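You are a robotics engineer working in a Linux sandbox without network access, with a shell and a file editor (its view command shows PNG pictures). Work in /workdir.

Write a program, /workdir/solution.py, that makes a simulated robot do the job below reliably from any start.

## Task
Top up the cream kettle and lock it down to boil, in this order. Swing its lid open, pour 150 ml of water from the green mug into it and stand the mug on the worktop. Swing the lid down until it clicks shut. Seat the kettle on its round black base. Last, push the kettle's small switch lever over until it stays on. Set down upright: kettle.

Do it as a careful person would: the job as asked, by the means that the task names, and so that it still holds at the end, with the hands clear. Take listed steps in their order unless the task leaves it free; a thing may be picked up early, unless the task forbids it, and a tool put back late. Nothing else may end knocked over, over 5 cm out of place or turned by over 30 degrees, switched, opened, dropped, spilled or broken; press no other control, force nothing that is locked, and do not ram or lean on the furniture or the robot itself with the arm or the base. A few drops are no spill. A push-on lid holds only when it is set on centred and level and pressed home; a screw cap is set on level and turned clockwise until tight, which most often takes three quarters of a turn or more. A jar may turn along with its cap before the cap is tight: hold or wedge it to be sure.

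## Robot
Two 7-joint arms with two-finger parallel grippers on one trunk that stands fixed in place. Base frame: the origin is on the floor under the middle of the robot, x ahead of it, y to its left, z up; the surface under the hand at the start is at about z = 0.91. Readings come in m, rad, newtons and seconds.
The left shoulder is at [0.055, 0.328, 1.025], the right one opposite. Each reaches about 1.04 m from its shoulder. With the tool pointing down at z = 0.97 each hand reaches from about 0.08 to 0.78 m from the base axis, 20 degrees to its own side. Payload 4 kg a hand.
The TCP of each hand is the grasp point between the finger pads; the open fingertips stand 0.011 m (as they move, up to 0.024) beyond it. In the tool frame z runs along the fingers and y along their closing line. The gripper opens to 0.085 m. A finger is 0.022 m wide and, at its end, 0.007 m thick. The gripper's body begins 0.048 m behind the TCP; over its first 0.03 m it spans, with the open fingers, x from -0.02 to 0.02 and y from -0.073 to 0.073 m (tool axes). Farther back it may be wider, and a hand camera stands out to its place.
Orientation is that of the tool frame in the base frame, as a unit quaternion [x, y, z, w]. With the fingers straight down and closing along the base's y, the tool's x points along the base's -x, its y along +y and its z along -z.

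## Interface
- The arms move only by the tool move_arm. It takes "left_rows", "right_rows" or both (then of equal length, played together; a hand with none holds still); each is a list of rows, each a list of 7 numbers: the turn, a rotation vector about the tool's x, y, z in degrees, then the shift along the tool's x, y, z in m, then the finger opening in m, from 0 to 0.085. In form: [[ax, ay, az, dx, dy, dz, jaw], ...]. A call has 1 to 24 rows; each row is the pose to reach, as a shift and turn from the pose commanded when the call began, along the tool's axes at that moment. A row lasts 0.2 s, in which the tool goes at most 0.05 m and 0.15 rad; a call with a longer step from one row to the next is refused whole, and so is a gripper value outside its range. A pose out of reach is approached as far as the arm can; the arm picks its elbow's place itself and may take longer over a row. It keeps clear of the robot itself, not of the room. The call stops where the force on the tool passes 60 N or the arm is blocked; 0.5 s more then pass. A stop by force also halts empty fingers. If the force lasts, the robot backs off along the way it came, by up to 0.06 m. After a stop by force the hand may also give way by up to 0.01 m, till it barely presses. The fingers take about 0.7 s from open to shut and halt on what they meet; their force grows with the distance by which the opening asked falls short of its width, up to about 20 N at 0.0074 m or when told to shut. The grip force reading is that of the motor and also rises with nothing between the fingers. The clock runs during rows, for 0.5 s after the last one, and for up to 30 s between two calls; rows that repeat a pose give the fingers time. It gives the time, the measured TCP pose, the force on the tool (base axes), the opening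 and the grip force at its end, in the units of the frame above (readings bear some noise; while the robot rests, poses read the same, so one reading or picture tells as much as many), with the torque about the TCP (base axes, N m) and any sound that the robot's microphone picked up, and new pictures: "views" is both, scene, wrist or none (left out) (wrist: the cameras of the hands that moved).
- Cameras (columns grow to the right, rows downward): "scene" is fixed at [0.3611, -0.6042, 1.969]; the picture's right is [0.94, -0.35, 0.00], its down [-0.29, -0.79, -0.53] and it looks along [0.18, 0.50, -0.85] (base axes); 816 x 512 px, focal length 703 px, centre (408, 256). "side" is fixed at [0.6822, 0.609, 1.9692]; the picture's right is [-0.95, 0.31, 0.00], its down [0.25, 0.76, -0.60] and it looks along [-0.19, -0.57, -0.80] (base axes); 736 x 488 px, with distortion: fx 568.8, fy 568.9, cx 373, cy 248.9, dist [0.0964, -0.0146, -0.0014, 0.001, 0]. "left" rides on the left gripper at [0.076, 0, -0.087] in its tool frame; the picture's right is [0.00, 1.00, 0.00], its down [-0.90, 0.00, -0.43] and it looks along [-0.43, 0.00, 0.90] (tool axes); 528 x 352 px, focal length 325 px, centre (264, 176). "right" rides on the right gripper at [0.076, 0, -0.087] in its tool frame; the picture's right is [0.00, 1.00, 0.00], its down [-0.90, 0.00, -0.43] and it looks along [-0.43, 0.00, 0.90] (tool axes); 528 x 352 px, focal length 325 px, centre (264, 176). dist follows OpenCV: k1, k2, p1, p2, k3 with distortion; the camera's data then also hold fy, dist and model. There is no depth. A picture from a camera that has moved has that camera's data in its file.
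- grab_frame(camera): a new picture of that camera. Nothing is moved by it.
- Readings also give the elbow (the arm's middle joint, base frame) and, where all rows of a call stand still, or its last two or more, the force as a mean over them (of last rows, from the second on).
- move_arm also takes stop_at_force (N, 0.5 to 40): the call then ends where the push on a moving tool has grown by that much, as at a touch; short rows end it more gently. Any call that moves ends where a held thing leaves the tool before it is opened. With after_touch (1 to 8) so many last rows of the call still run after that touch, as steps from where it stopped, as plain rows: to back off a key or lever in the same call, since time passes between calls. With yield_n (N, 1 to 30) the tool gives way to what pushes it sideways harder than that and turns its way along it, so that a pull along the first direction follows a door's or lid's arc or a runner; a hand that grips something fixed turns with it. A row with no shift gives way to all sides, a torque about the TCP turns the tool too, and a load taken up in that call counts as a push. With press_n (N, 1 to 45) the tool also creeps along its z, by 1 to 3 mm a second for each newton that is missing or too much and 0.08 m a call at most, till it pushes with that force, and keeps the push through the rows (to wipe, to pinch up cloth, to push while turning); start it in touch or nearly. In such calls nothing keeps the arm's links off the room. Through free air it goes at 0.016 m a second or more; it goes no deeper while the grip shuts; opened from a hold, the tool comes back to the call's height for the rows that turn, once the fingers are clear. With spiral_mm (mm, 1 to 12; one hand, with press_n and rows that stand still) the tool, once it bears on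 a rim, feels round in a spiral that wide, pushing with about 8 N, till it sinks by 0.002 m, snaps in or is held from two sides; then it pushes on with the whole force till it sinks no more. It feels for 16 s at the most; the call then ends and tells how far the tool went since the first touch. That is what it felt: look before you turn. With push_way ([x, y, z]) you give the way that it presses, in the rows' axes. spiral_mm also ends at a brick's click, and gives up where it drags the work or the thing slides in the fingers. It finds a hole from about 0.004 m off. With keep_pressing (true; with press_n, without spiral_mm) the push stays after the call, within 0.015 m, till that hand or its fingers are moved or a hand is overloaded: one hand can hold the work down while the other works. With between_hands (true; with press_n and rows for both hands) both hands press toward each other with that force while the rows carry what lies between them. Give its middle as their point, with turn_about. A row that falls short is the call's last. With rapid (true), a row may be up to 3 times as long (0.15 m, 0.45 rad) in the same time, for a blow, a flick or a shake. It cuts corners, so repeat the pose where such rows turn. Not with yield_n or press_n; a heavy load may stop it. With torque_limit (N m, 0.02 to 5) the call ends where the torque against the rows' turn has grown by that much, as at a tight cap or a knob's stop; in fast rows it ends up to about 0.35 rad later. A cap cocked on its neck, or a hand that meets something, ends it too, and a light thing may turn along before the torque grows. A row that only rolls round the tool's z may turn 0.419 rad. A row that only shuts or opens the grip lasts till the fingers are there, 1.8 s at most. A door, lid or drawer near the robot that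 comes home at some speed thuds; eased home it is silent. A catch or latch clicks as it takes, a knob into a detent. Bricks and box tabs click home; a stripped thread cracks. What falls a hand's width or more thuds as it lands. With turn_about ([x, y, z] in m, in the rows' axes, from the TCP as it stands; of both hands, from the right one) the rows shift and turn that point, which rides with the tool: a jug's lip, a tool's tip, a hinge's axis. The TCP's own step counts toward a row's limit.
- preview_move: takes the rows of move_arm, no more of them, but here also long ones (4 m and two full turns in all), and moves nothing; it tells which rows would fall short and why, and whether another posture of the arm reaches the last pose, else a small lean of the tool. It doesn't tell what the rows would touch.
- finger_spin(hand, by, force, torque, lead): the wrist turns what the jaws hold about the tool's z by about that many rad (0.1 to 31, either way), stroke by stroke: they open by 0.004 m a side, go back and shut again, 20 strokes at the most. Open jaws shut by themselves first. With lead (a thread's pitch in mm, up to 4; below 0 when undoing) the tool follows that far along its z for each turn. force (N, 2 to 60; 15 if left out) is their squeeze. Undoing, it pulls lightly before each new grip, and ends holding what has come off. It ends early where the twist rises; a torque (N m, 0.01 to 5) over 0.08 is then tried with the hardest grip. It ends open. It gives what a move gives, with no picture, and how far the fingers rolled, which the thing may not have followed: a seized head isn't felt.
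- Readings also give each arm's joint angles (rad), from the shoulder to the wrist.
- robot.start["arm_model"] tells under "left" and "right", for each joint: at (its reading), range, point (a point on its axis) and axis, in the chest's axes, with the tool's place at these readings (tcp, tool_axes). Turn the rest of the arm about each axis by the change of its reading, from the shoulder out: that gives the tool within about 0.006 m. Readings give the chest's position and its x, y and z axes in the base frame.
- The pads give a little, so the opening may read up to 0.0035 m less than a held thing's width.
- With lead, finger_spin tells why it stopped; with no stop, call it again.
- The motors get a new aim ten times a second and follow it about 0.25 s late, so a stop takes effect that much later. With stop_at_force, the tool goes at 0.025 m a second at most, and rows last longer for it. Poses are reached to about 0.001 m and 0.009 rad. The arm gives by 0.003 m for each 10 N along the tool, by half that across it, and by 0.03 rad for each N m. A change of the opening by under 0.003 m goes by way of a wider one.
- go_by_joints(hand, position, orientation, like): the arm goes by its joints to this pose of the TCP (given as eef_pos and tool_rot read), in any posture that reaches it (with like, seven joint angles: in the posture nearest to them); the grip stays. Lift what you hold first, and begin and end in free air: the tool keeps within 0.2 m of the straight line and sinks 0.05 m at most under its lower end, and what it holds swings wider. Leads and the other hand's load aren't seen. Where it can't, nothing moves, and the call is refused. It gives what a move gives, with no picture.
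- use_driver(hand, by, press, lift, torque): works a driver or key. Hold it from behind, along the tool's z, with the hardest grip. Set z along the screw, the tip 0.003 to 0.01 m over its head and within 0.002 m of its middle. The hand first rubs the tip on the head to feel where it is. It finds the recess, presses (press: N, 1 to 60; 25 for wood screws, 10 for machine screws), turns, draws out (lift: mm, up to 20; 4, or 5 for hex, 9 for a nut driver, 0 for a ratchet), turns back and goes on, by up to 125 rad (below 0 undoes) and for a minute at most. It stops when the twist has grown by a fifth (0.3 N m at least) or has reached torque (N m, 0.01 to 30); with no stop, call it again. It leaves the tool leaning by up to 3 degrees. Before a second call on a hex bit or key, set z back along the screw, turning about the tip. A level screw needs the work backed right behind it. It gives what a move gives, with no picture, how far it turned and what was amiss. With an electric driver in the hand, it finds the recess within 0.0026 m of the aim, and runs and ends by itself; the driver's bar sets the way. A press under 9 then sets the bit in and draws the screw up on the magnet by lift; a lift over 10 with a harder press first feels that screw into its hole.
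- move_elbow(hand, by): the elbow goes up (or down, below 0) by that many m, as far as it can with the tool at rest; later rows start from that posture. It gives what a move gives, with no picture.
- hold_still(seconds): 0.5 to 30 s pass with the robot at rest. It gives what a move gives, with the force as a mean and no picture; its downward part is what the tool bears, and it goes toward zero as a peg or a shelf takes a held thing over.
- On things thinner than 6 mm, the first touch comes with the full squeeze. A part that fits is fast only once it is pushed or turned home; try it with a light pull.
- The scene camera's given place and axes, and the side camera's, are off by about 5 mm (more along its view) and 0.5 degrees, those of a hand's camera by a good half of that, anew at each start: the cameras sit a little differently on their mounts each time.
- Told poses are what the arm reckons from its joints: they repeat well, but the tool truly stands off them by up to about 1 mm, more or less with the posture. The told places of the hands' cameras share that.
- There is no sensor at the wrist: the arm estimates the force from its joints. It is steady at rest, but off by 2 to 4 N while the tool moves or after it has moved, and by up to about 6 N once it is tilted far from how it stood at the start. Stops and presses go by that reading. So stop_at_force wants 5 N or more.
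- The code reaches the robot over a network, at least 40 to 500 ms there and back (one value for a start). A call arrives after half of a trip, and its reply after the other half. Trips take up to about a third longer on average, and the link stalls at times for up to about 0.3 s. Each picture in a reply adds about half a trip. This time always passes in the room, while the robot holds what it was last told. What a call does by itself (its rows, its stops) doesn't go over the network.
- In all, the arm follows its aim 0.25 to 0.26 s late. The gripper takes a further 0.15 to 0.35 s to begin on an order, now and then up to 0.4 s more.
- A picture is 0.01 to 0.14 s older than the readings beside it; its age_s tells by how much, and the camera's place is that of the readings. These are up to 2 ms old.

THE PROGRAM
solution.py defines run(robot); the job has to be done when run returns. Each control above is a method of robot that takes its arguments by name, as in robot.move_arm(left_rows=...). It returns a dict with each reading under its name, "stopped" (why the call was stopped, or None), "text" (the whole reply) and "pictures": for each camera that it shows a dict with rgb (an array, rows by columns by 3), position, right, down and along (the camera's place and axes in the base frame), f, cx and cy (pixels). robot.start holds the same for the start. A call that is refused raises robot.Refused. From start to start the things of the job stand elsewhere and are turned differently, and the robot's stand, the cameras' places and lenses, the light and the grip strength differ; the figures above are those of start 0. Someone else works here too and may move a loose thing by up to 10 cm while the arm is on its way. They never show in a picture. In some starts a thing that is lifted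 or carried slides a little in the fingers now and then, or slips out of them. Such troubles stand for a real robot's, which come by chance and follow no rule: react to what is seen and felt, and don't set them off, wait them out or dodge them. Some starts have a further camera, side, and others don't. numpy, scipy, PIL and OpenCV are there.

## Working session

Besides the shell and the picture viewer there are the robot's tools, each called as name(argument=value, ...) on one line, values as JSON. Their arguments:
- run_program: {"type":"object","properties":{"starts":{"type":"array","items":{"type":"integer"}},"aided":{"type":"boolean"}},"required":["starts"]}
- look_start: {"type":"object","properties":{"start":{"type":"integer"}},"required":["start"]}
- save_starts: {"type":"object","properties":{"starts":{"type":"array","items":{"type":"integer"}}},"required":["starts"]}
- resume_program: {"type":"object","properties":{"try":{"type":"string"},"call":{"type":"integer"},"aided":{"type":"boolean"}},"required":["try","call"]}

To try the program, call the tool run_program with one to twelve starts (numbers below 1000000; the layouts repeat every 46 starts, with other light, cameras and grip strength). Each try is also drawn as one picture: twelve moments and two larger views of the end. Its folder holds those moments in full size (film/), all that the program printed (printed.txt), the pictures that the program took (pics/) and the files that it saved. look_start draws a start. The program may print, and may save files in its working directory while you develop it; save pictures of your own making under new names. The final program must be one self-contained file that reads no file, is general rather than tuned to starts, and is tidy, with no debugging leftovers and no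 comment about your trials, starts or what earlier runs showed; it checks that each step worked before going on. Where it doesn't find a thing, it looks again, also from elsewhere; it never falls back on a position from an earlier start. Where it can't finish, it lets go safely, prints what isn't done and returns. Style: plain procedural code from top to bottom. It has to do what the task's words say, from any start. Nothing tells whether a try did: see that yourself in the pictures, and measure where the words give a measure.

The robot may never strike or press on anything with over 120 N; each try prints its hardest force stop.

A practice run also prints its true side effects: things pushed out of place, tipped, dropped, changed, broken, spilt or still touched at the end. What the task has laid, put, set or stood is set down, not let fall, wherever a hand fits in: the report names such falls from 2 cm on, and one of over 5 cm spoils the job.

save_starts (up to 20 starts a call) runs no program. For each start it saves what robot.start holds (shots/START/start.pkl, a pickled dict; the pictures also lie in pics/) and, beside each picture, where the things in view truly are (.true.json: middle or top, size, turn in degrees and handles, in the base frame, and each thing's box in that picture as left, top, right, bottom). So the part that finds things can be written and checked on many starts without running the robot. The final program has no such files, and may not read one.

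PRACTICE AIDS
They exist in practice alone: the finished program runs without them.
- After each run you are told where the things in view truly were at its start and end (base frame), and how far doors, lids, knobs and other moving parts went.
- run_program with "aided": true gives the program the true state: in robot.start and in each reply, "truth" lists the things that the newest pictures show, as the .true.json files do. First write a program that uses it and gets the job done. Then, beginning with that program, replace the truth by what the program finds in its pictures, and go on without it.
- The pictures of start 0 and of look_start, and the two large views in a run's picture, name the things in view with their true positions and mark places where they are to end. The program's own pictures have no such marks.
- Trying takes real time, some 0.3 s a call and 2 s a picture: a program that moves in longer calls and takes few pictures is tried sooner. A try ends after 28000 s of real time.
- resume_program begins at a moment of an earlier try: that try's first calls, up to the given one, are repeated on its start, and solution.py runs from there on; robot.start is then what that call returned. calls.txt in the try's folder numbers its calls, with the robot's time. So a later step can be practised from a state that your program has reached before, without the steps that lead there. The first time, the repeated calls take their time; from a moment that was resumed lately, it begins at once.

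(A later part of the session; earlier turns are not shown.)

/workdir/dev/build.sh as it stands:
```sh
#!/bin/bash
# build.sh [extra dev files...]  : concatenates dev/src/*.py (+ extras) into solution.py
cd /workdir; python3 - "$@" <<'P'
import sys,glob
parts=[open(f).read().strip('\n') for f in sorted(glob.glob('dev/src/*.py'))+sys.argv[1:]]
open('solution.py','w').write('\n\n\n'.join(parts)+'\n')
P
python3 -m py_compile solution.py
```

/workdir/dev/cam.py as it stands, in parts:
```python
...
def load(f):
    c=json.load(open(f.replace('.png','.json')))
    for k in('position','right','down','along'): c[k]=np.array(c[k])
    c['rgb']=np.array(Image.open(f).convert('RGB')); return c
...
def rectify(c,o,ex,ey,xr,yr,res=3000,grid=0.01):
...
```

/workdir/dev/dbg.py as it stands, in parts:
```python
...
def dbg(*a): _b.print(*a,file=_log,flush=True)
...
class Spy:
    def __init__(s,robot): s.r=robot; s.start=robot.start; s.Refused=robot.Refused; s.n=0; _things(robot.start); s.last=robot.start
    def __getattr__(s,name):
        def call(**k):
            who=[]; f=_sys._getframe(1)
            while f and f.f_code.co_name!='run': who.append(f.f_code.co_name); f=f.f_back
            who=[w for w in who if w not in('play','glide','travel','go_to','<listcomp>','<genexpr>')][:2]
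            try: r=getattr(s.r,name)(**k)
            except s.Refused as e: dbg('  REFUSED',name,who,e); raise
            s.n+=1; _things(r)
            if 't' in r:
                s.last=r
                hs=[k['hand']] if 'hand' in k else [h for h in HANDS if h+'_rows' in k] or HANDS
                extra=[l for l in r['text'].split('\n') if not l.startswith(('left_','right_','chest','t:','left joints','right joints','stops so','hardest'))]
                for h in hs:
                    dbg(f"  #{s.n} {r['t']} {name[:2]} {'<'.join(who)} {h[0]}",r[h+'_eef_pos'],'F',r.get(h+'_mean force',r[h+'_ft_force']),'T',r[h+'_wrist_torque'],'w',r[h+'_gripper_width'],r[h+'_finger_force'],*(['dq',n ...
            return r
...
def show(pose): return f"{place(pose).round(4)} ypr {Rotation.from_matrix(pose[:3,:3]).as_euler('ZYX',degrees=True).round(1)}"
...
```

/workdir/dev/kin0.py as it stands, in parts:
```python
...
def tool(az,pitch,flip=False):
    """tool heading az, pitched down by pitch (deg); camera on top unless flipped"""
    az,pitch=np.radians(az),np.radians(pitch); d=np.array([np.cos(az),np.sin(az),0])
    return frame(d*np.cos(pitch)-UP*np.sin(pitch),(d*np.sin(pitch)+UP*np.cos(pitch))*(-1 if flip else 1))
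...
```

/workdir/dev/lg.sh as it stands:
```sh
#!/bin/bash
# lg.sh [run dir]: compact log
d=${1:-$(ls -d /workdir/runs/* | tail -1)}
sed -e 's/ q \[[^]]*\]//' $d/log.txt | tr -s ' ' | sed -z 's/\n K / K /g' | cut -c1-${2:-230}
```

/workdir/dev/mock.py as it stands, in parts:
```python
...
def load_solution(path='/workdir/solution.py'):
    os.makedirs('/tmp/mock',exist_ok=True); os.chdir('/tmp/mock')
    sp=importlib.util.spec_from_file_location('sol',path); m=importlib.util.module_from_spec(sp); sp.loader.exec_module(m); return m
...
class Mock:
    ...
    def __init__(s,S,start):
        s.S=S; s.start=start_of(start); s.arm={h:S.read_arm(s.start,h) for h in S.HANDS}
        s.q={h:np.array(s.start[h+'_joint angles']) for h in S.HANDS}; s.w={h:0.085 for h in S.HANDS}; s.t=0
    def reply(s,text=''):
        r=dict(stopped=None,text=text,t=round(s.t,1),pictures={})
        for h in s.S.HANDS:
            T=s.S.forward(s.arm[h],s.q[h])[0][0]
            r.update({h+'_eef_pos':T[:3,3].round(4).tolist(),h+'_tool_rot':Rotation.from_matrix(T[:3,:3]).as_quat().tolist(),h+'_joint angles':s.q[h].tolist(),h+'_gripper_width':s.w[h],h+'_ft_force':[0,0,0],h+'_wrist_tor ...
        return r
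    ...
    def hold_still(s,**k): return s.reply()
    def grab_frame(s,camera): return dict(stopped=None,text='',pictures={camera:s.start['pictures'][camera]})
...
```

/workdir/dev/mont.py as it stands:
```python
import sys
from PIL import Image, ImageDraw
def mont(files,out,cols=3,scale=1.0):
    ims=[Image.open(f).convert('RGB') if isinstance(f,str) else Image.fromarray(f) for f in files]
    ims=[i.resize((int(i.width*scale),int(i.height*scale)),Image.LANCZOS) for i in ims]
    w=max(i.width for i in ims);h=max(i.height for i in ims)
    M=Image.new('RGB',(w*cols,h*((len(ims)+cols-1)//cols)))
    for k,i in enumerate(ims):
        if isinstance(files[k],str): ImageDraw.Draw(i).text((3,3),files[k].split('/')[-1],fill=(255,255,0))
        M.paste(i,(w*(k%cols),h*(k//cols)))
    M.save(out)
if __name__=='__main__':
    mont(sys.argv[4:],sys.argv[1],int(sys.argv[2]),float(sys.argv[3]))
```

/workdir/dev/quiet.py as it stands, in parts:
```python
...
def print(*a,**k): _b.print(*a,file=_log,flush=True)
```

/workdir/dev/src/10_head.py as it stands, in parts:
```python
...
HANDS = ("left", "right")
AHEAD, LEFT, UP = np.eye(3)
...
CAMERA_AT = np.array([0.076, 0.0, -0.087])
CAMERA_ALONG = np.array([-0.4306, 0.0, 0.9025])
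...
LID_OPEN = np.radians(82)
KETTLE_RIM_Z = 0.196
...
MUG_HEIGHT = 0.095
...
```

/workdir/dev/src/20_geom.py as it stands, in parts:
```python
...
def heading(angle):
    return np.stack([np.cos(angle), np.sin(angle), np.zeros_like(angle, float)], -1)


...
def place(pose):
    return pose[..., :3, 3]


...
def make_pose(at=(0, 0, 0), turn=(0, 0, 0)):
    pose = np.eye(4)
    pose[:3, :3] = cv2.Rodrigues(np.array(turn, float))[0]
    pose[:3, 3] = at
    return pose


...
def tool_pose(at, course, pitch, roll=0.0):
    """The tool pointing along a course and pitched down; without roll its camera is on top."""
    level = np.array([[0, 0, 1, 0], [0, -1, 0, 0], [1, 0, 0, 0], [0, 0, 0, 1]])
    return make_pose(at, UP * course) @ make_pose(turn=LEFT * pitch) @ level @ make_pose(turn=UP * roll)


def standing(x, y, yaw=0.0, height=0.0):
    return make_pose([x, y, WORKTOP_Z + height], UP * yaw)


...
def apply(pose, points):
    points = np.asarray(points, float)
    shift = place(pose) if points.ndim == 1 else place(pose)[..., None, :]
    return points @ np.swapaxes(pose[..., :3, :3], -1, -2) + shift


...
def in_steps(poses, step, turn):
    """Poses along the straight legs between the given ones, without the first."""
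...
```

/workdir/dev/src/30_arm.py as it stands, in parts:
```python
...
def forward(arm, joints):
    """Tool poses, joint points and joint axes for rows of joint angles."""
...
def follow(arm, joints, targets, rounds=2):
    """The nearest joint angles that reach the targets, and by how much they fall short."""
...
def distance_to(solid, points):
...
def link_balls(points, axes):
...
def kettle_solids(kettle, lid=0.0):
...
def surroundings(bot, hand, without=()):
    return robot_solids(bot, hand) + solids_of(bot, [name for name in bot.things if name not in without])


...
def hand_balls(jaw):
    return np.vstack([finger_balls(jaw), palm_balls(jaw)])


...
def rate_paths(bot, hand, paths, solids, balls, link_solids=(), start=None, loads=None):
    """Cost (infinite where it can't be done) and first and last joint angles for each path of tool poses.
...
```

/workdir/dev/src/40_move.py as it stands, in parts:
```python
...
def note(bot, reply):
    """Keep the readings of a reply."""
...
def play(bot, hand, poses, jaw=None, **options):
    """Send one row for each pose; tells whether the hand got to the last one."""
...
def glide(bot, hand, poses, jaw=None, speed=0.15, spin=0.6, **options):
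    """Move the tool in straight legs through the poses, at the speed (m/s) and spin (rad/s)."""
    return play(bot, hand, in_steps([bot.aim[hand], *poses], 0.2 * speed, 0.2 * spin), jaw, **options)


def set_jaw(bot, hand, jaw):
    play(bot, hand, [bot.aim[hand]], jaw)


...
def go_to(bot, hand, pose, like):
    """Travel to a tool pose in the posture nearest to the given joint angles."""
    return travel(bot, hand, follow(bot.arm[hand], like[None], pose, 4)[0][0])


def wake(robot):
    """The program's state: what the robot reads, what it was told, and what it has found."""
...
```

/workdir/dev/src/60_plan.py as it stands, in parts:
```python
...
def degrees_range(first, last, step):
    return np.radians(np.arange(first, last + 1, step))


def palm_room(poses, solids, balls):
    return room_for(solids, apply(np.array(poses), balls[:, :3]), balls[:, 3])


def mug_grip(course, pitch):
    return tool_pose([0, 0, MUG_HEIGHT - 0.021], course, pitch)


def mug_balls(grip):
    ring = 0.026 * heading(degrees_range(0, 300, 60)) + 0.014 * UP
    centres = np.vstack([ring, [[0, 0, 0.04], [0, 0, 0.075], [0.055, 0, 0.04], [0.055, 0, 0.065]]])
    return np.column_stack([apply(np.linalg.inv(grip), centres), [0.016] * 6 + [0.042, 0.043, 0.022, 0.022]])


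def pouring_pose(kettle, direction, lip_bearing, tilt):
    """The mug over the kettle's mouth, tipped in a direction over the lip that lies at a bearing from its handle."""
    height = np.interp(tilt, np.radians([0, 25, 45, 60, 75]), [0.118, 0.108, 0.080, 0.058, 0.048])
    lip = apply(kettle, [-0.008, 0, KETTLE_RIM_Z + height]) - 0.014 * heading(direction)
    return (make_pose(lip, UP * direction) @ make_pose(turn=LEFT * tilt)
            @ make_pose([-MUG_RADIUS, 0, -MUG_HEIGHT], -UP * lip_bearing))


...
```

```bash
cd /workdir; python3 - <<'P'
import re
s=open('dev/dbg.py').read()
s=s.replace("def __init__(s,robot): s.r=robot; s.start=robot.start; s.Refused","def __init__(s,robot):\n        s.r=robot; s.start=dict(robot.start); s.t0=_time.time()\n        if 'arm_model' not in s.start: dbg('no arm model'); s.start['arm_model']=_pickle.load(open('/workdir/shots/0/start.pkl','rb'))['arm_model']\n        s.Refused")
s=s.replace("""#{s.n} {r['t']} {name[:2]}""","""#{s.n} {r['t']} ({_time.time()-s.t0:.0f}) {name[:2]}""")
s=s.replace("or HANDS\n","or s.hs\n                s.hs=hs\n").replace("s.n=0;","s.n=0; s.hs=HANDS;")
open('dev/dbg.py','w').write(s)
s=open('dev/src/60_plan.py').read()
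a=s.index("    height = np.interp(tilt"); b=s.index("    return (make_pose(lip")
s=s[:a]+'''    tilts = np.radians([0, 25, 45, 60, 72])
    ahead = np.interp(tilt, tilts, [0.010, 0.014, 0.020, 0.026, 0.031])
    foot = np.interp(tilt, tilts, [0.030, 0.018, 0.007, 0.008, 0.009])
    lip = apply(kettle, UP * (KETTLE_RIM_Z + foot + MUG_HEIGHT * np.cos(tilt))) + ahead * heading(direction)
'''+s[b:]
open('dev/src/60_plan.py','w').write(s)
P
cat > dev/e6.py <<'P'
def G_(*a,**k): assert glide(*a,**k),'glide'
def looking(target,course,pitch,dist):
    T=tool_pose([0,0,0],course,pitch-np.radians(25.5)); d=T[:3,:3]@CAMERA_ALONG
    T[:3,3]=target-dist*d-T[:3,:3]@CAMERA_AT; return T
def run(robot):
    bot=wake(Spy(robot)); robot=bot.robot
    K=standing(0.533+0.0315*0.857,-0.244+0.0315*0.515,np.radians(-149)); bot.things=dict(kettle=K,kitchen=standing(0.278,0.3285)); bot.lid=LID_OPEN
    h='left'; bot.jaw[h]=0; grip=mug_grip(np.radians(-30),np.radians(20))
    opts=[(d,np.radians(-30+s)) for d in degrees_range(0,350,10) for s in(-45,45)]
    paths=[[bot.tool[h]]+[pouring_pose(K,d,l,t)@grip for t in np.radians([0,25,45,60,76])] for d,l in opts]
    so=surroundings(bot,h)
    c,_,ql=rate_paths(bot,h,paths,so,hand_balls(0.078),start=bot.joints[h])
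    lidroom=np.array([palm_room(p[1:],kettle_solids(K,LID_OPEN)[3:],mug_balls(grip)).min() for p in paths]); c[lidroom<0.005]=np.inf
    i=c.argmin(); d,l=opts[i]; print(c[i].round(2),np.degrees([d,l]).round(),lidroom[i].round(3)); assert c[i]<9,'pour'
    q0=bot.joints[h]; bot.joints[h]=ql[i]; so=surroundings(bot,'right'); bot.joints[h]=q0
    V=[(abs(e),looking(apply(K,[0,0,0.2]),d+s*np.pi/2+np.radians(e),np.radians(p),D)) for s in(-1,1) for e in(-30,-15,0,15,30) for p in(25,35) for D in(0.26,0.3)]
    c,q,_=rate_paths(bot,'right',[[v[1]] for v in V],so,hand_balls(0.085)); c+=np.array([v[0] for v in V])/30; i=c.argmin(); print(c[i].round(2),V[i][0],show(V[i][1]))
    if c[i]<9: set_jaw(bot,'right',0.085); go_to(bot,'right',V[i][1],q[i])
    PP=lambda a: pouring_pose(K,d,l,np.radians(a))@grip
    G_(bot,h,[PP(0)],speed=0.06,spin=0.3,views='wrist')
    play(bot,h,[PP(a) for a in np.linspace(0,36,10)[1:]])
    play(bot,h,[PP(a) for a in np.linspace(36,71,10)[1:]]); robot.grab_frame(camera='right'); robot.grab_frame(camera='left'); robot.grab_frame(camera='right')
    play(bot,h,[PP(a) for a in [63,55,47,39,31,24,17,11,6,2,0]]); note(bot,robot.hold_still(seconds=1.5)); robot.grab_frame(camera=h); robot.grab_frame(camera='scene')
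P
dev/build.sh dev/dbg.py dev/e6.py; grep "#22 " runs/010_start5/log.txt | sed 's/.* q //'; grep "#8 " runs/010_start5/log.txt | sed 's/.* q //'
cat >> dev/mock.py <<'P'
def resumed(S,run,call):
    import re
    m=Mock(S,int(run.split('start')[1].split('_')[0])%46)
    for l in open(f'/workdir/runs/{run}/log.txt'):
        g=re.match(r' +#(\d+) .*? ([lr]) \[.* w ([\d.]+) .* q (\[[^]]*\])',l)
        if g and int(g[1])<=call: h={'l':'left','r':'right'}[g[2]]; m.q[h]=np.array(eval(g[4])); m.w[h]=float(g[3])
    m.start.update({k:v for k,v in m.reply().items() if k!='pictures'}); return m
P
python3 -c "
import sys; sys.path.insert(0,'/workdir/dev')
from mock import *
S=load_solution(); S.run(resumed(S,'010_start5',22))"; cut -c1-90 /tmp/mock/log.txt
```

```text
[-0.04, 0.64, -1.1, 1.46, 0.75, 0.17, -0.19]
[0.49, -0.33, 0.82, 1.59, 0.12, 1.42, 0.35]
inf [  0. -75.] -0.032Traceback (most recent call last):
  File "<string>", line 4, in <module>
    S=load_solution(); S.run(resumed(S,'010_start5',22))
                       ~~~~~^^^^^^^^^^^^^^^^^^^^^^^^^^^^
  File "/workdir/solution.py", line 645, in run
    i=c.argmin(); d,l=opts[i]; print(c[i].round(2),np.degrees([d,l]).round(),lidroom[i].round(3)); assert c[i]<9,'pour'
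                                                                                                          ^^^^^^
AssertionError: pour
```

```bash
cd /workdir; cat >> dev/mock.py <<'P'
def why(S,arm,q,path,solids,balls):
    """follow a path from q; report the worst clearance, miss and joint slack"""
    q=q[None].copy(); worst=(1,); miss=0; slack=(9,)
    for n,T in enumerate([path[0]]+S.in_steps(path,0.05,0.25)):
        q,m=S.follow(arm,q,T,3); miss=max(miss,m[0]); t,p,a=S.forward(arm,q)
        lc,lr=S.link_balls(p,a); C=np.vstack([S.apply(t[0],balls[:,:3]),lc[0]]); R=np.r_[balls[:,3],lr+0.015]
        for i,so in enumerate(solids):
            d=S.distance_to(so,C)-R; j=d.argmin(); worst=min(worst,(round(float(d[j]),3),'step',n,'solid',i,so[0],S.place(so[1]).round(2).tolist(),balls[j].round(3).tolist() if j<len(balls) else 'link%d'%(j-len(balls))))
        sl=np.minimum(q[0]-arm.low,arm.high-q[0]); slack=min(slack,(round(float(sl.min()),2),'j%d'%(sl.argmin()+1),n))
    return worst,'miss',round(float(miss),3),slack
P
python3 - <<'P'
import sys; sys.path.insert(0,'/workdir/dev')
from mock import *
S=load_solution(); old=S.rate_paths
def rp(bot,h,paths,so,balls,**k):
    for i in range(34,60,1): print(i//2*10,[-45,45][i%2],*why(S,bot.arm[h],bot.joints[h],paths[i],so,balls))
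    sys.exit()
S.rate_paths=rp
S.run(resumed(S,'010_start5',22))
P
```

```text
170 -45 (-0.039, 'step', 7, 'solid', 5, 'rod', [0.06, -0.33, 1.02], [0.0, -0.043, 0.006, 0.011]) miss 0.563 (-5.37, 'j7', 13)
170 45 (-0.192, 'step', 19, 'solid', 18, 'block', [0.63, -0.27, 0.41], 'link9') miss 0.581 (-3.61, 'j7', 21)
180 -45 (-0.018, 'step', 11, 'solid', 12, 'drum', [0.52, -0.25, 1.17], [0.0, 0.043, 0.006, 0.011]) miss 0.534 (-4.99, 'j7', 13)
180 45 (-0.236, 'step', 20, 'solid', 18, 'block', [0.63, -0.27, 0.41], 'link9') miss 0.584 (-3.15, 'j7', 13)
190 -45 (-0.019, 'step', 11, 'solid', 13, 'rod', [0.51, -0.26, 1.18], [0.0, 0.055, -0.036, 0.017]) miss 0.473 (-4.2, 'j7', 13)
190 45 (-0.208, 'step', 15, 'solid', 18, 'block', [0.63, -0.27, 0.41], 'link9') miss 0.588 (-3.03, 'j7', 13)
200 -45 (0.001, 'step', 2, 'solid', 20, 'block', [0.63, 0.72, 0.97], 'link2') miss 0.376 (0.0, 'j4', 4)
200 45 (-0.25, 'step', 18, 'solid', 18, 'block', [0.63, -0.27, 0.41], 'link9') miss 0.575 (-2.93, 'j7', 13)
210 -45 (0.004, 'step', 2, 'solid', 20, 'block', [0.63, 0.72, 0.97], 'link1') miss 0.0 (0.35, 'j4', 5)
210 45 (-0.229, 'step', 18, 'solid', 18, 'block', [0.63, -0.27, 0.41], 'link9') miss 0.577 (-2.94, 'j7', 12)
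220 -45 (-0.001, 'step', 11, 'solid', 12, 'drum', [0.52, -0.25, 1.17], [0.0, 0.018, -0.07, 0.024]) miss 0.0 (0.7, 'j4', 5)
220 45 (-0.098, 'step', 16, 'solid', 5, 'rod', [0.06, -0.33, 1.02], [0.0, 0.0, -0.19, 0.042]) miss 0.58 (-7.08, 'j7', 17)
230 -45 (-0.012, 'step', 10, 'solid', 12, 'drum', [0.52, -0.25, 1.17], [0.0, 0.018, -0.07, 0.024]) miss 0.0 (0.71, 'j6', 10)
230 45 (-0.101, 'step', 17, 'solid', 5, 'rod', [0.06, -0.33, 1.02], 'link8') miss 0.564 (-6.99, 'j7', 17)
240 -45 (-0.022, 'step', 10, 'solid', 12, 'drum', [0.52, -0.25, 1.17], [0.0, 0.018, -0.07, 0.024]) miss 0.0 (0.63, 'j6', 10)
240 45 (-0.094, 'step', 16, 'solid', 5, 'rod', [0.06, -0.33, 1.02], 'link10') miss 0.564 (-6.83, 'j7', 16)
250 -45 (-0.021, 'step', 9, 'solid', 12, 'drum', [0.52, -0.25, 1.17], [0.0, 0.018, -0.07, 0.024]) miss 0.0 (0.42, 'j4', 9)
250 45 (-0.097, 'step', 15, 'solid', 5, 'rod', [0.06, -0.33, 1.02], 'link10') miss 0.567 (-6.39, 'j7', 15)
260 -45 (-0.027, 'step', 9, 'solid', 12, 'drum', [0.52, -0.25, 1.17], [0.0, -0.018, -0.07, 0.024]) miss 0.082 (0.0, 'j4', 9)
260 45 (-0.047, 'step', 14, 'solid', 5, 'rod', [0.06, -0.33, 1.02], 'link9') miss 0.54 (-5.65, 'j7', 14)
270 -45 (-0.036, 'step', 10, 'solid', 9, 'drum', [0.56, -0.23, 0.91], [0.0, -0.055, -0.036, 0.017]) miss 0.302 (0.0, 'j4', 9)
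270 45 (-0.044, 'step', 14, 'solid', 5, 'rod', [0.06, -0.33, 1.02], [0.056, -0.026, -0.15, 0.027]) miss 0.522 (-5.11, 'j7', 14)
280 -45 (-0.078, 'step', 9, 'solid', 9, 'drum', [0.56, -0.23, 0.91], [0.083, 0.0, -0.1, 0.023]) miss 0.317 (0.0, 'j4', 8)
280 45 (-0.007, 'step', 2, 'solid', 20, 'block', [0.63, 0.72, 0.97], 'link4') miss 0.493 (-4.21, 'j7', 13)
290 -45 (-0.061, 'step', 10, 'solid', 9, 'drum', [0.56, -0.23, 0.91], [0.056, 0.026, -0.15, 0.027]) miss 0.302 (0.0, 'j4', 8)
290 45 (-0.011, 'step', 12, 'solid', 12, 'drum', [0.52, -0.25, 1.17], [0.0, -0.055, -0.036, 0.017]) miss 0.477 (-3.17, 'j7', 12)
```

```bash
cd /workdir; sed -i 's/kitchen=standing(0.278,0.3285)/kitchen=standing(0.278,0.3285,0,-0.008)/; s/degrees_range(0,350,10) for s in(-45,45)/degrees_range(196,216,2) for s in(-45,-50)/; s/\[0,25,45,60,76\]/[0,25,45,60,73]/' dev/e6.py; dev/build.sh dev/dbg.py dev/e6.py
python3 - <<'P'
import sys; sys.path.insert(0,'/workdir/dev')
from mock import *
S=load_solution(); old=S.rate_paths
def rp(bot,h,paths,so,balls,**k):
    r=old(bot,h,paths,so,balls,**k)
    if h=='left':
        i=r[0].argmin(); print(r[0].round(1)); print(*why(S,bot.arm[h],bot.joints[h],paths[i],so,balls)); print(*why(S,bot.arm[h],bot.joints[h],paths[i],so[9:18],balls))
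    return r
S.rate_paths=rp
S.run(resumed(S,'010_start5',22))
P
cut -c1-90 /tmp/mock/log.txt
```

```text
[inf inf inf inf inf inf inf inf inf inf inf inf inf inf inf 2.5 inf 2.2 inf inf inf inf]
(0.007, 'step', 2, 'solid', 20, 'block', [0.63, 0.72, 0.96], 'link1') miss 0.0 (0.66, 'j4', 4)
(0.01, 'step', 10, 'solid', 3, 'drum', [0.52, -0.25, 1.17], [0.0, 0.018, -0.07, 0.024]) miss 0.0 (0.66, 'j4', 4)
2.23 [212. -80.] 0.005
2.08 15 [ 0.4518 -0.1269  1.1447] ypr [137.  -89.5  -0. ]
  #1 0.2 (0) mo set_jaw r [0.3516, -0.5001, 1.2018] F [0, 0, 0] T [0, 0, 0] w 0.085 0 q [0
  #2 2.6 (2) mo G_ l [0.5846, -0.2124, 1.21] F [0, 0, 0] T [0, 0, 0] w 0.0 0 q [0.12, 1.21
  #3 4.4 (2) mo  l [0.5826, -0.2137, 1.2007] F [0, 0, 0] T [0, 0, 0] w 0.0 0 q [0.2, 1.0, 
  #4 6.2 (2) mo  l [0.5617, -0.2268, 1.1759] F [0, 0, 0] T [0, 0, 0] w 0.0 0 q [0.33, 0.82
  #8 8.4 (2) mo  l [0.5846, -0.2124, 1.21] F [0, 0, 0] T [0, 0, 0] w 0.0 0 q [0.11, 1.21, 
  #9 8.4 (2) ho  l [0.5846, -0.2124, 1.21] F [0, 0, 0] T [0, 0, 0] w 0.0 0 q [0.11, 1.21, 
```

```bash
cd /workdir; sed -i 's/for s in(-1,1) for e in(-30,-15,0,15,30) for p in(25,35)/for s in(-1,) for e in(-60,-50,-40,-30,-20) for p in(25,35,45)/' dev/e6.py; dev/build.sh dev/dbg.py dev/e6.py
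python3 -c "
import sys; sys.path.insert(0,'/workdir/dev')
from mock import *
S=load_solution(); S.run(resumed(S,'010_start5',22))"; sed 's/F \[.*w //' /tmp/mock/log.txt
```

```text
2.23 [212. -80.] 0.005
1.93 40 [ 0.536  -0.3986  1.1928] ypr [ 82.  -80.5 180. ]
  #1 0.2 (0) mo set_jaw r [0.3516, -0.5001, 1.2018] 0.085 0 q [0.49, -0.33, 0.82, 1.59, 0.12, 1.42, 0.35] 
  #2 3.2 (0) go  r [0.4229, -0.6404, 1.2911] 0.085 0 dq 0.0 q [-0.4, -0.1, 0.48, 1.46, -0.33, 1.07, 1.06] 
  #3 6.2 (0) go  r [0.5686, -0.4508, 1.0886] 0.085 0 dq 0.0 q [-0.8, 0.46, -0.39, 1.31, -0.39, 1.31, 1.33] 
  #4 9.2 (0) go  r [0.536, -0.3986, 1.1928] 0.085 0 dq 0.0 q [-1.2, 1.03, -1.27, 1.17, -0.45, 1.55, 1.6] 
  #5 11.6 (0) mo G_ l [0.5846, -0.2124, 1.21] 0.0 0 q [0.12, 1.21, -1.82, 0.73, 0.64, 1.11, 0.82] 
  #6 13.4 (0) mo  l [0.5826, -0.2137, 1.2007] 0.0 0 q [0.2, 1.0, -1.62, 0.76, 0.9, 1.16, 0.95] 
  #7 15.2 (0) mo  l [0.5617, -0.2268, 1.1759] 0.0 0 q [0.33, 0.82, -1.34, 1.03, 1.24, 1.07, 0.85] 
  #11 17.4 (0) mo  l [0.5846, -0.2124, 1.21] 0.0 0 q [0.11, 1.21, -1.81, 0.73, 0.63, 1.1, 0.83] 
  #12 17.4 (0) ho  l [0.5846, -0.2124, 1.21] 0.0 0 q [0.11, 1.21, -1.81, 0.73, 0.63, 1.1, 0.83] 
```

resume_program(try="010_start5", call=22, aided=true)

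```text
start 5: the program ran to its end; ended at 84 s after 14 calls; force stops 0; side effects: spilled 6 ml or g; tea mug is still touched; something was spilt; picture: runs/011_start5/film.png
truly, at the start (base frame, m): kettle lid middle [0.557, -0.23, 1.109], turned to -0.0 degrees (shut 0.0, open 82.0); mug middle [0.605, 0.014, 0.957], turned -23.0 degrees; kettle middle [0.533, -0.244, 1.008], turned -149.0 degrees; left kitchen unit worktop top [0.588, -0.047, 0.91], turned -90.0 degrees; kettle base top [0.497, 0.208, 0.927], turned 80.0 degrees; kettle switch middle [0.463, -0.174, 0.932], turned to -0.0 degrees (shut 0.0, open 14.0); microwave power dial middle [0.41, 0.477, 1.044], turned to 180.0 degrees (shut 0.0, open 180.0); microwave timer dial middle [0.41, 0.477, 0.947], turned to 0.0 degrees (shut 0.0, open 300.0); kettle base middle [0.497, 0.208, 0.921], turned -100.0 degrees; microwave door middle [0.438, 0.706, 0.991], turned to 0.0 degrees (shut 0.0, open 100.0)
truly, at the end (base frame, m): kettle lid middle [0.514, -0.256, 1.166], turned to 81.8 degrees (shut 0.0, open 82.0); mug middle [0.59, -0.233, 1.184], turned -68.0 degrees; kettle middle [0.533, -0.244, 1.008], turned -149.0 degrees; kettle base top [0.497, 0.208, 0.927], turned 80.0 degrees; kettle switch middle [0.463, -0.174, 0.932], turned to 0.0 degrees (shut 0.0, open 14.0); pepper mill middle [0.798, -0.06, 1.0], turned 90.0 degrees; tap spout middle [0.75, -0.72, 1.182], turned to 0.0 degrees (shut 0.0, open 60.0); kettle base plug middle [0.888, 0.03, 1.08], turned -90.0 degrees; plug middle [0.822, -0.53, 0.926], turned -90.0 degrees; kettle base cord middle [0.731, 0.104, 0.973]
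truly, parts that move: kettle lid turns from 0 (shut) to 82 (open) degrees: -0 at the start, -0 to 82 on the way, 81.8 at the end; kettle switch turns from 0 (shut) to 14 (open) degrees: -0 at the start, -0 to -0 on the way, 0 at the end; microwave power dial turns from 0 (shut) to 180 (open) degrees: 180 at the start, 180 to 180 on the way, 180 at the end; microwave timer dial turns from 0 (shut) to 300 (open) degrees: 0 at the start, 0 to 0 on the way, 0 at the end; microwave door turns from 0 (shut) to 100 (open) degrees: 0 at the start, 0 to 0 on the way, 0 at the end; tap spout turns from 0 (shut) to 60 (open) degrees: 0 at the start, 0 to 0 on the way, 0 at the end; tap lever turns from 0 (shut) to 40 (open) degrees: -0 at the start, -0 to -0 on the way, -0 at the end
2.22 [212. -80.] 0.005
1.93 40 [ 0.536  -0.3986  1.1928] ypr [ 82.  -80.5 180. ]
```

```bash
cd /workdir; dev/lg.sh; d=$(ls -d runs/* | tail -1); ls $d/pics/*.png; python3 dev/mont.py view/a.png 3 1.1 $(ls $d/pics/*.png | tail -6)
```

```text
 #1 62.0 (5) mo set_jaw r [0.3501, -0.4998, 1.2001] F [-0.33, 0.17, 0.69] T [-0.04, -0.03, 0.03] w 0.0848 0.0
 #2 65.0 (12) go r [0.4231, -0.6421, 1.289] F [-0.8, 1.4, 0.3] T [0.0, -0.08, -0.06] w 0.0848 0.1 dq 0.03
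 #3 67.9 (18) go r [0.5693, -0.4503, 1.0847] F [-1.7, 0.0, 3.3] T [-0.16, -0.15, -0.04] w 0.0848 0.0 dq 0.01
 #4 70.9 (25) go r [0.5364, -0.3984, 1.1924] F [-0.5, 1.3, 1.8] T [-0.22, 0.17, -0.03] w 0.0848 0.0 dq 0.01
 #5 73.9 (36) mo G_ l [0.5836, -0.2137, 1.2103] F [-1.2, 0.4, -7.3] T [-0.25, -0.15, 0.16] w 0.0784 19.9
 #6 76.2 (50) mo l [0.5813, -0.2146, 1.2009] F [-0.9, -0.4, -7.3] T [-0.12, -0.11, 0.06] w 0.0784 19.6
 #7 78.6 (129) mo l [0.5614, -0.2277, 1.1761] F [1.3, 2.2, -4.9] T [-0.22, 0.16, -0.29] w 0.078 20.0
 #11 81.7 (249) mo l [0.5838, -0.2133, 1.2099] F [-0.6, 0.7, -6.4] T [-0.08, -0.05, 0.03] w 0.078 19.9
 #12 83.7 (255) ho l [0.5838, -0.2134, 1.2101] F [0.65, 0.95, -5.72] T [-0.09, -0.05, -0.12] w 0.078 19.9
runs/011_start5/pics/031_left.png
runs/011_start5/pics/031_scene.png
runs/011_start5/pics/037_left.png
runs/011_start5/pics/041_right.png
runs/011_start5/pics/042_left.png
runs/011_start5/pics/043_right.png
runs/011_start5/pics/047_left.png
runs/011_start5/pics/048_scene.png
```

View /workdir/view/a.png

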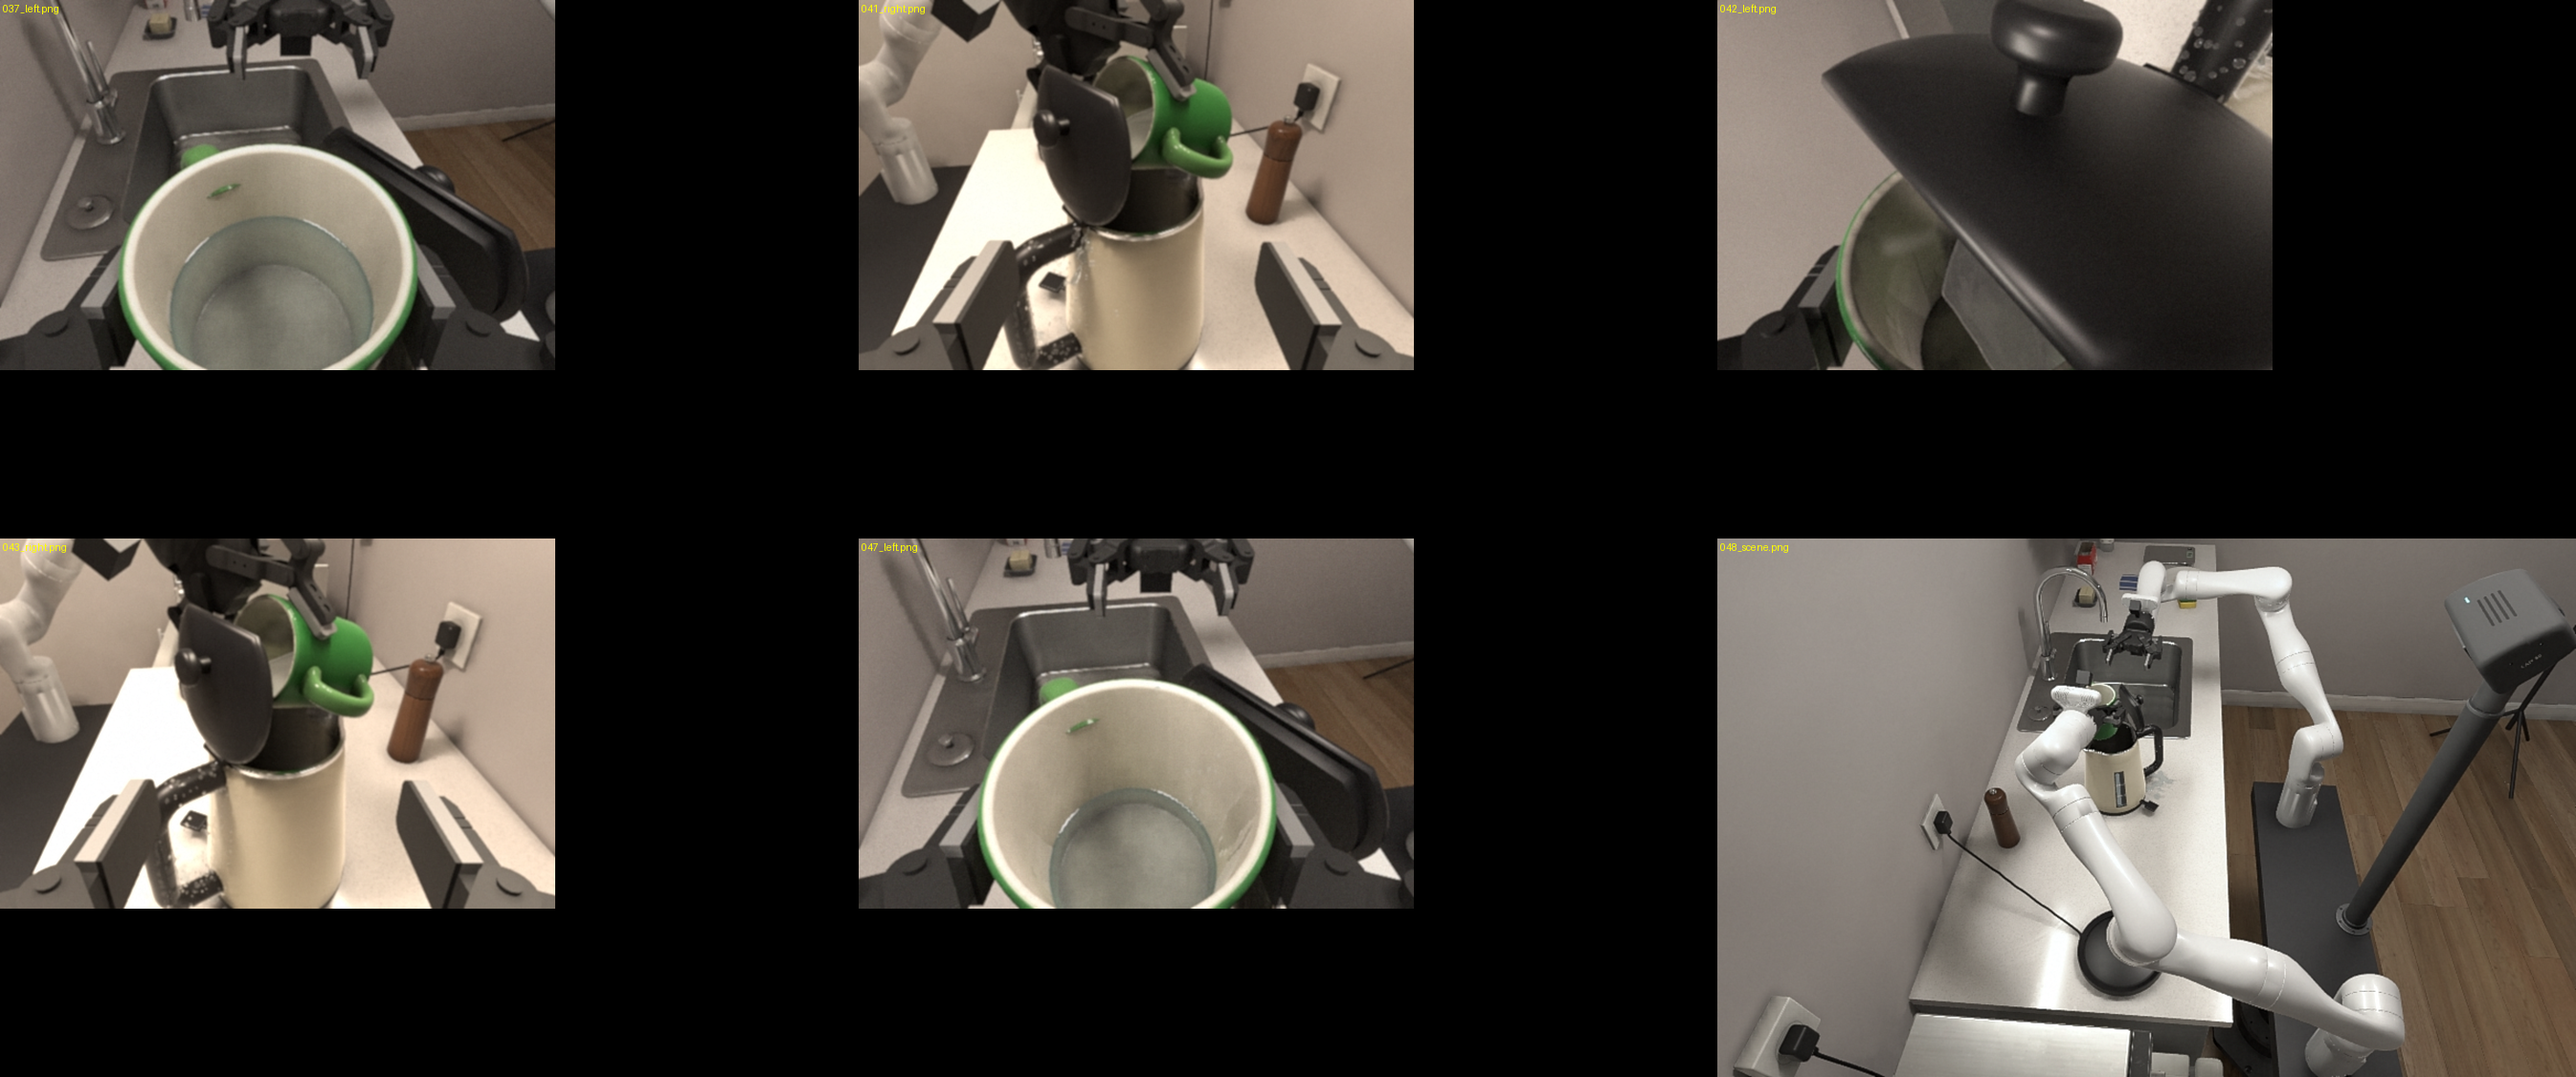

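```bash
cd /workdir; python3 dev/level.py runs/011_start5/pics/0{37,47}_left.png; python3 - <<'P'
import sys; sys.path.insert(0,'/workdir/dev')
from cam import *
K=np.array([0.560,-0.2278,0.91+0.196]); d=np.radians(240); ex=[np.cos(d),np.sin(d),0]
ims=[rectify(load(f'runs/010_start5/pics/0{n}_left.png'),K,ex,[0,0,1],(-0.08,0.06),(-0.12,0.09),res=2600) for n in(48,55,62,69)]
a=np.hstack(ims)
b=np.hstack([cv2.resize(load(f'runs/011_start5/pics/0{n}_right.png')['rgb'][100:282,150:393],(a.shape[1]//2,546),interpolation=cv2.INTER_CUBIC) for n in(41,43)])
b=(255*(b/255.)**0.6).astype(np.uint8)
Image.fromarray(np.vstack([a,b])).save('view/a.png')
P
```

```text
037_left.png [ 0.5854 -0.214   1.2368] [-0.6  0.1] level 0.0582 free r,z [0.0343 0.0595] res 0.77 0.54 poured 0.0
047_left.png [ 0.5857 -0.2132  1.2367] [-3.4  0.9] level 0.0274 free r,z [0.0331 0.0324] res 0.63 0.86 poured 118.5
```

View /workdir/view/a.png

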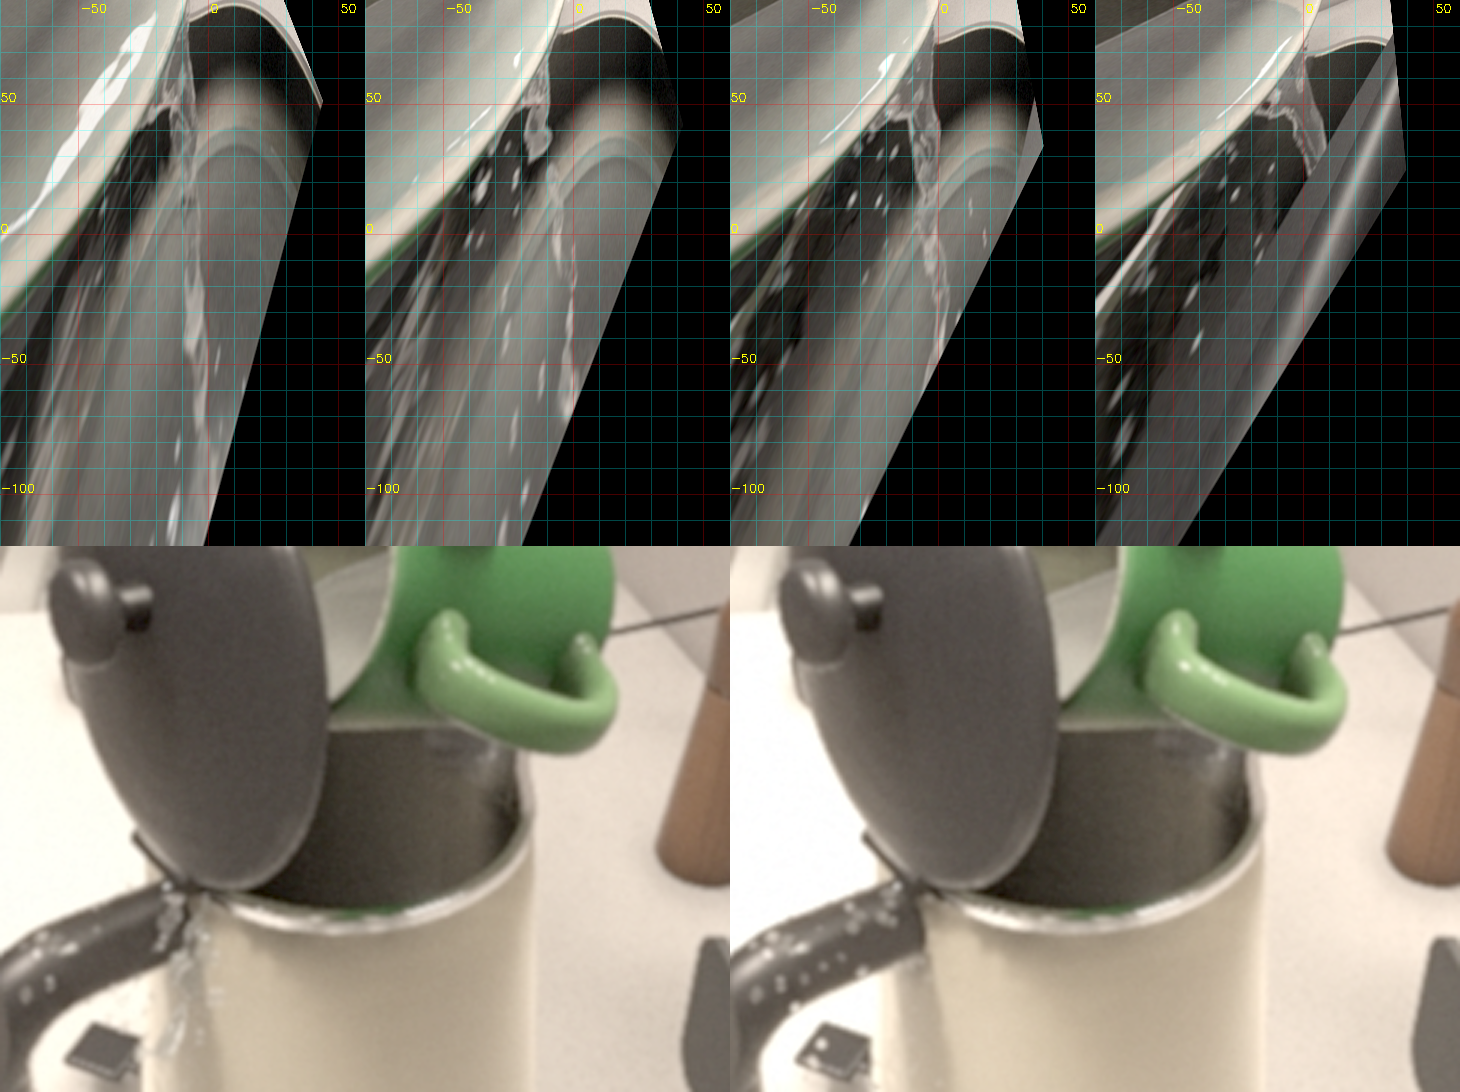

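```bash
cd /workdir; sed -i 's/\[0.010, 0.014, 0.020, 0.026, 0.031\]/[0.010, 0.014, 0.019, 0.017, 0.019]/' dev/src/60_plan.py
python3 - <<'P'
s=open('/workdir/dev/e6.py').read()
s=s.replace("degrees_range(196,216,2) for s in(-45,-50)","degrees_range(224,240,2) for s in(-55,-60)").replace("60,73]","60,76]")
a=s.index("    q0=bot.joints"); b=s.index("    PP=")
s=s[:a]+s[b:]
a=s.index("    play(bot,h,[PP(a) for a in np.linspace(36,71")
s=s[:a]+'''    play(bot,h,[PP(a) for a in [*np.linspace(36,54,6)[1:],*np.linspace(54,76,13)[1:],76,76,76,68,60,52,44]])
    play(bot,h,[PP(a) for a in [39,31,24,17,11,6,2,0]]); note(bot,robot.hold_still(seconds=1.0)); robot.grab_frame(camera=h); robot.grab_frame(camera='scene'); robot.grab_frame(camera='side')
'''
open('/workdir/dev/e6.py','w').write(s)
P
dev/build.sh dev/dbg.py dev/e6.py
python3 -c "
import sys; sys.path.insert(0,'/workdir/dev')
from mock import *
S=load_solution(); S.run(resumed(S,'010_start5',22))"; sed 's/F \[.*w //' /tmp/mock/log.txt
```

```text
inf [224. -85.] 0.016Traceback (most recent call last):
  File "<string>", line 4, in <module>
    S=load_solution(); S.run(resumed(S,'010_start5',22))
                       ~~~~~^^^^^^^^^^^^^^^^^^^^^^^^^^^^
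  File "/workdir/solution.py", line 645, in run
    i=c.argmin(); d,l=opts[i]; print(c[i].round(2),np.degrees([d,l]).round(),lidroom[i].round(3)); assert c[i]<9,'pour'
                                                                                                          ^^^^^^
AssertionError: pour
```

```bash
cd /workdir; python3 - <<'P'
import sys; sys.path.insert(0,'/workdir/dev')
from mock import *
S=load_solution(); old=S.rate_paths
def rp(bot,h,paths,so,balls,**k):
    for i in range(0,len(paths),3): print(224+i//2*2,[-55,-60][i%2],*why(S,bot.arm[h],bot.joints[h],paths[i],so[9:18],balls))
    sys.exit()
S.rate_paths=rp
S.run(resumed(S,'010_start5',22))
P
```

```text
224 -55 (0.003, 'step', 10, 'solid', 3, 'drum', [0.52, -0.25, 1.17], [0.0, 0.018, -0.07, 0.024]) miss 0.0 (1.01, 'j6', 10)
226 -60 (-0.001, 'step', 9, 'solid', 3, 'drum', [0.52, -0.25, 1.17], [0.0, 0.018, -0.07, 0.024]) miss 0.0 (1.07, 'j4', 0)
230 -55 (-0.004, 'step', 10, 'solid', 3, 'drum', [0.52, -0.25, 1.17], [0.0, 0.018, -0.07, 0.024]) miss 0.0 (0.96, 'j6', 10)
232 -60 (-0.008, 'step', 9, 'solid', 3, 'drum', [0.52, -0.25, 1.17], [0.0, 0.018, -0.07, 0.024]) miss 0.0 (1.04, 'j6', 9)
236 -55 (-0.011, 'step', 9, 'solid', 3, 'drum', [0.52, -0.25, 1.17], [0.0, 0.054, -0.066, 0.02]) miss 0.0 (0.89, 'j6', 9)
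238 -60 (-0.014, 'step', 9, 'solid', 3, 'drum', [0.52, -0.25, 1.17], [0.0, 0.018, -0.07, 0.024]) miss 0.0 (0.97, 'j6', 9)
```

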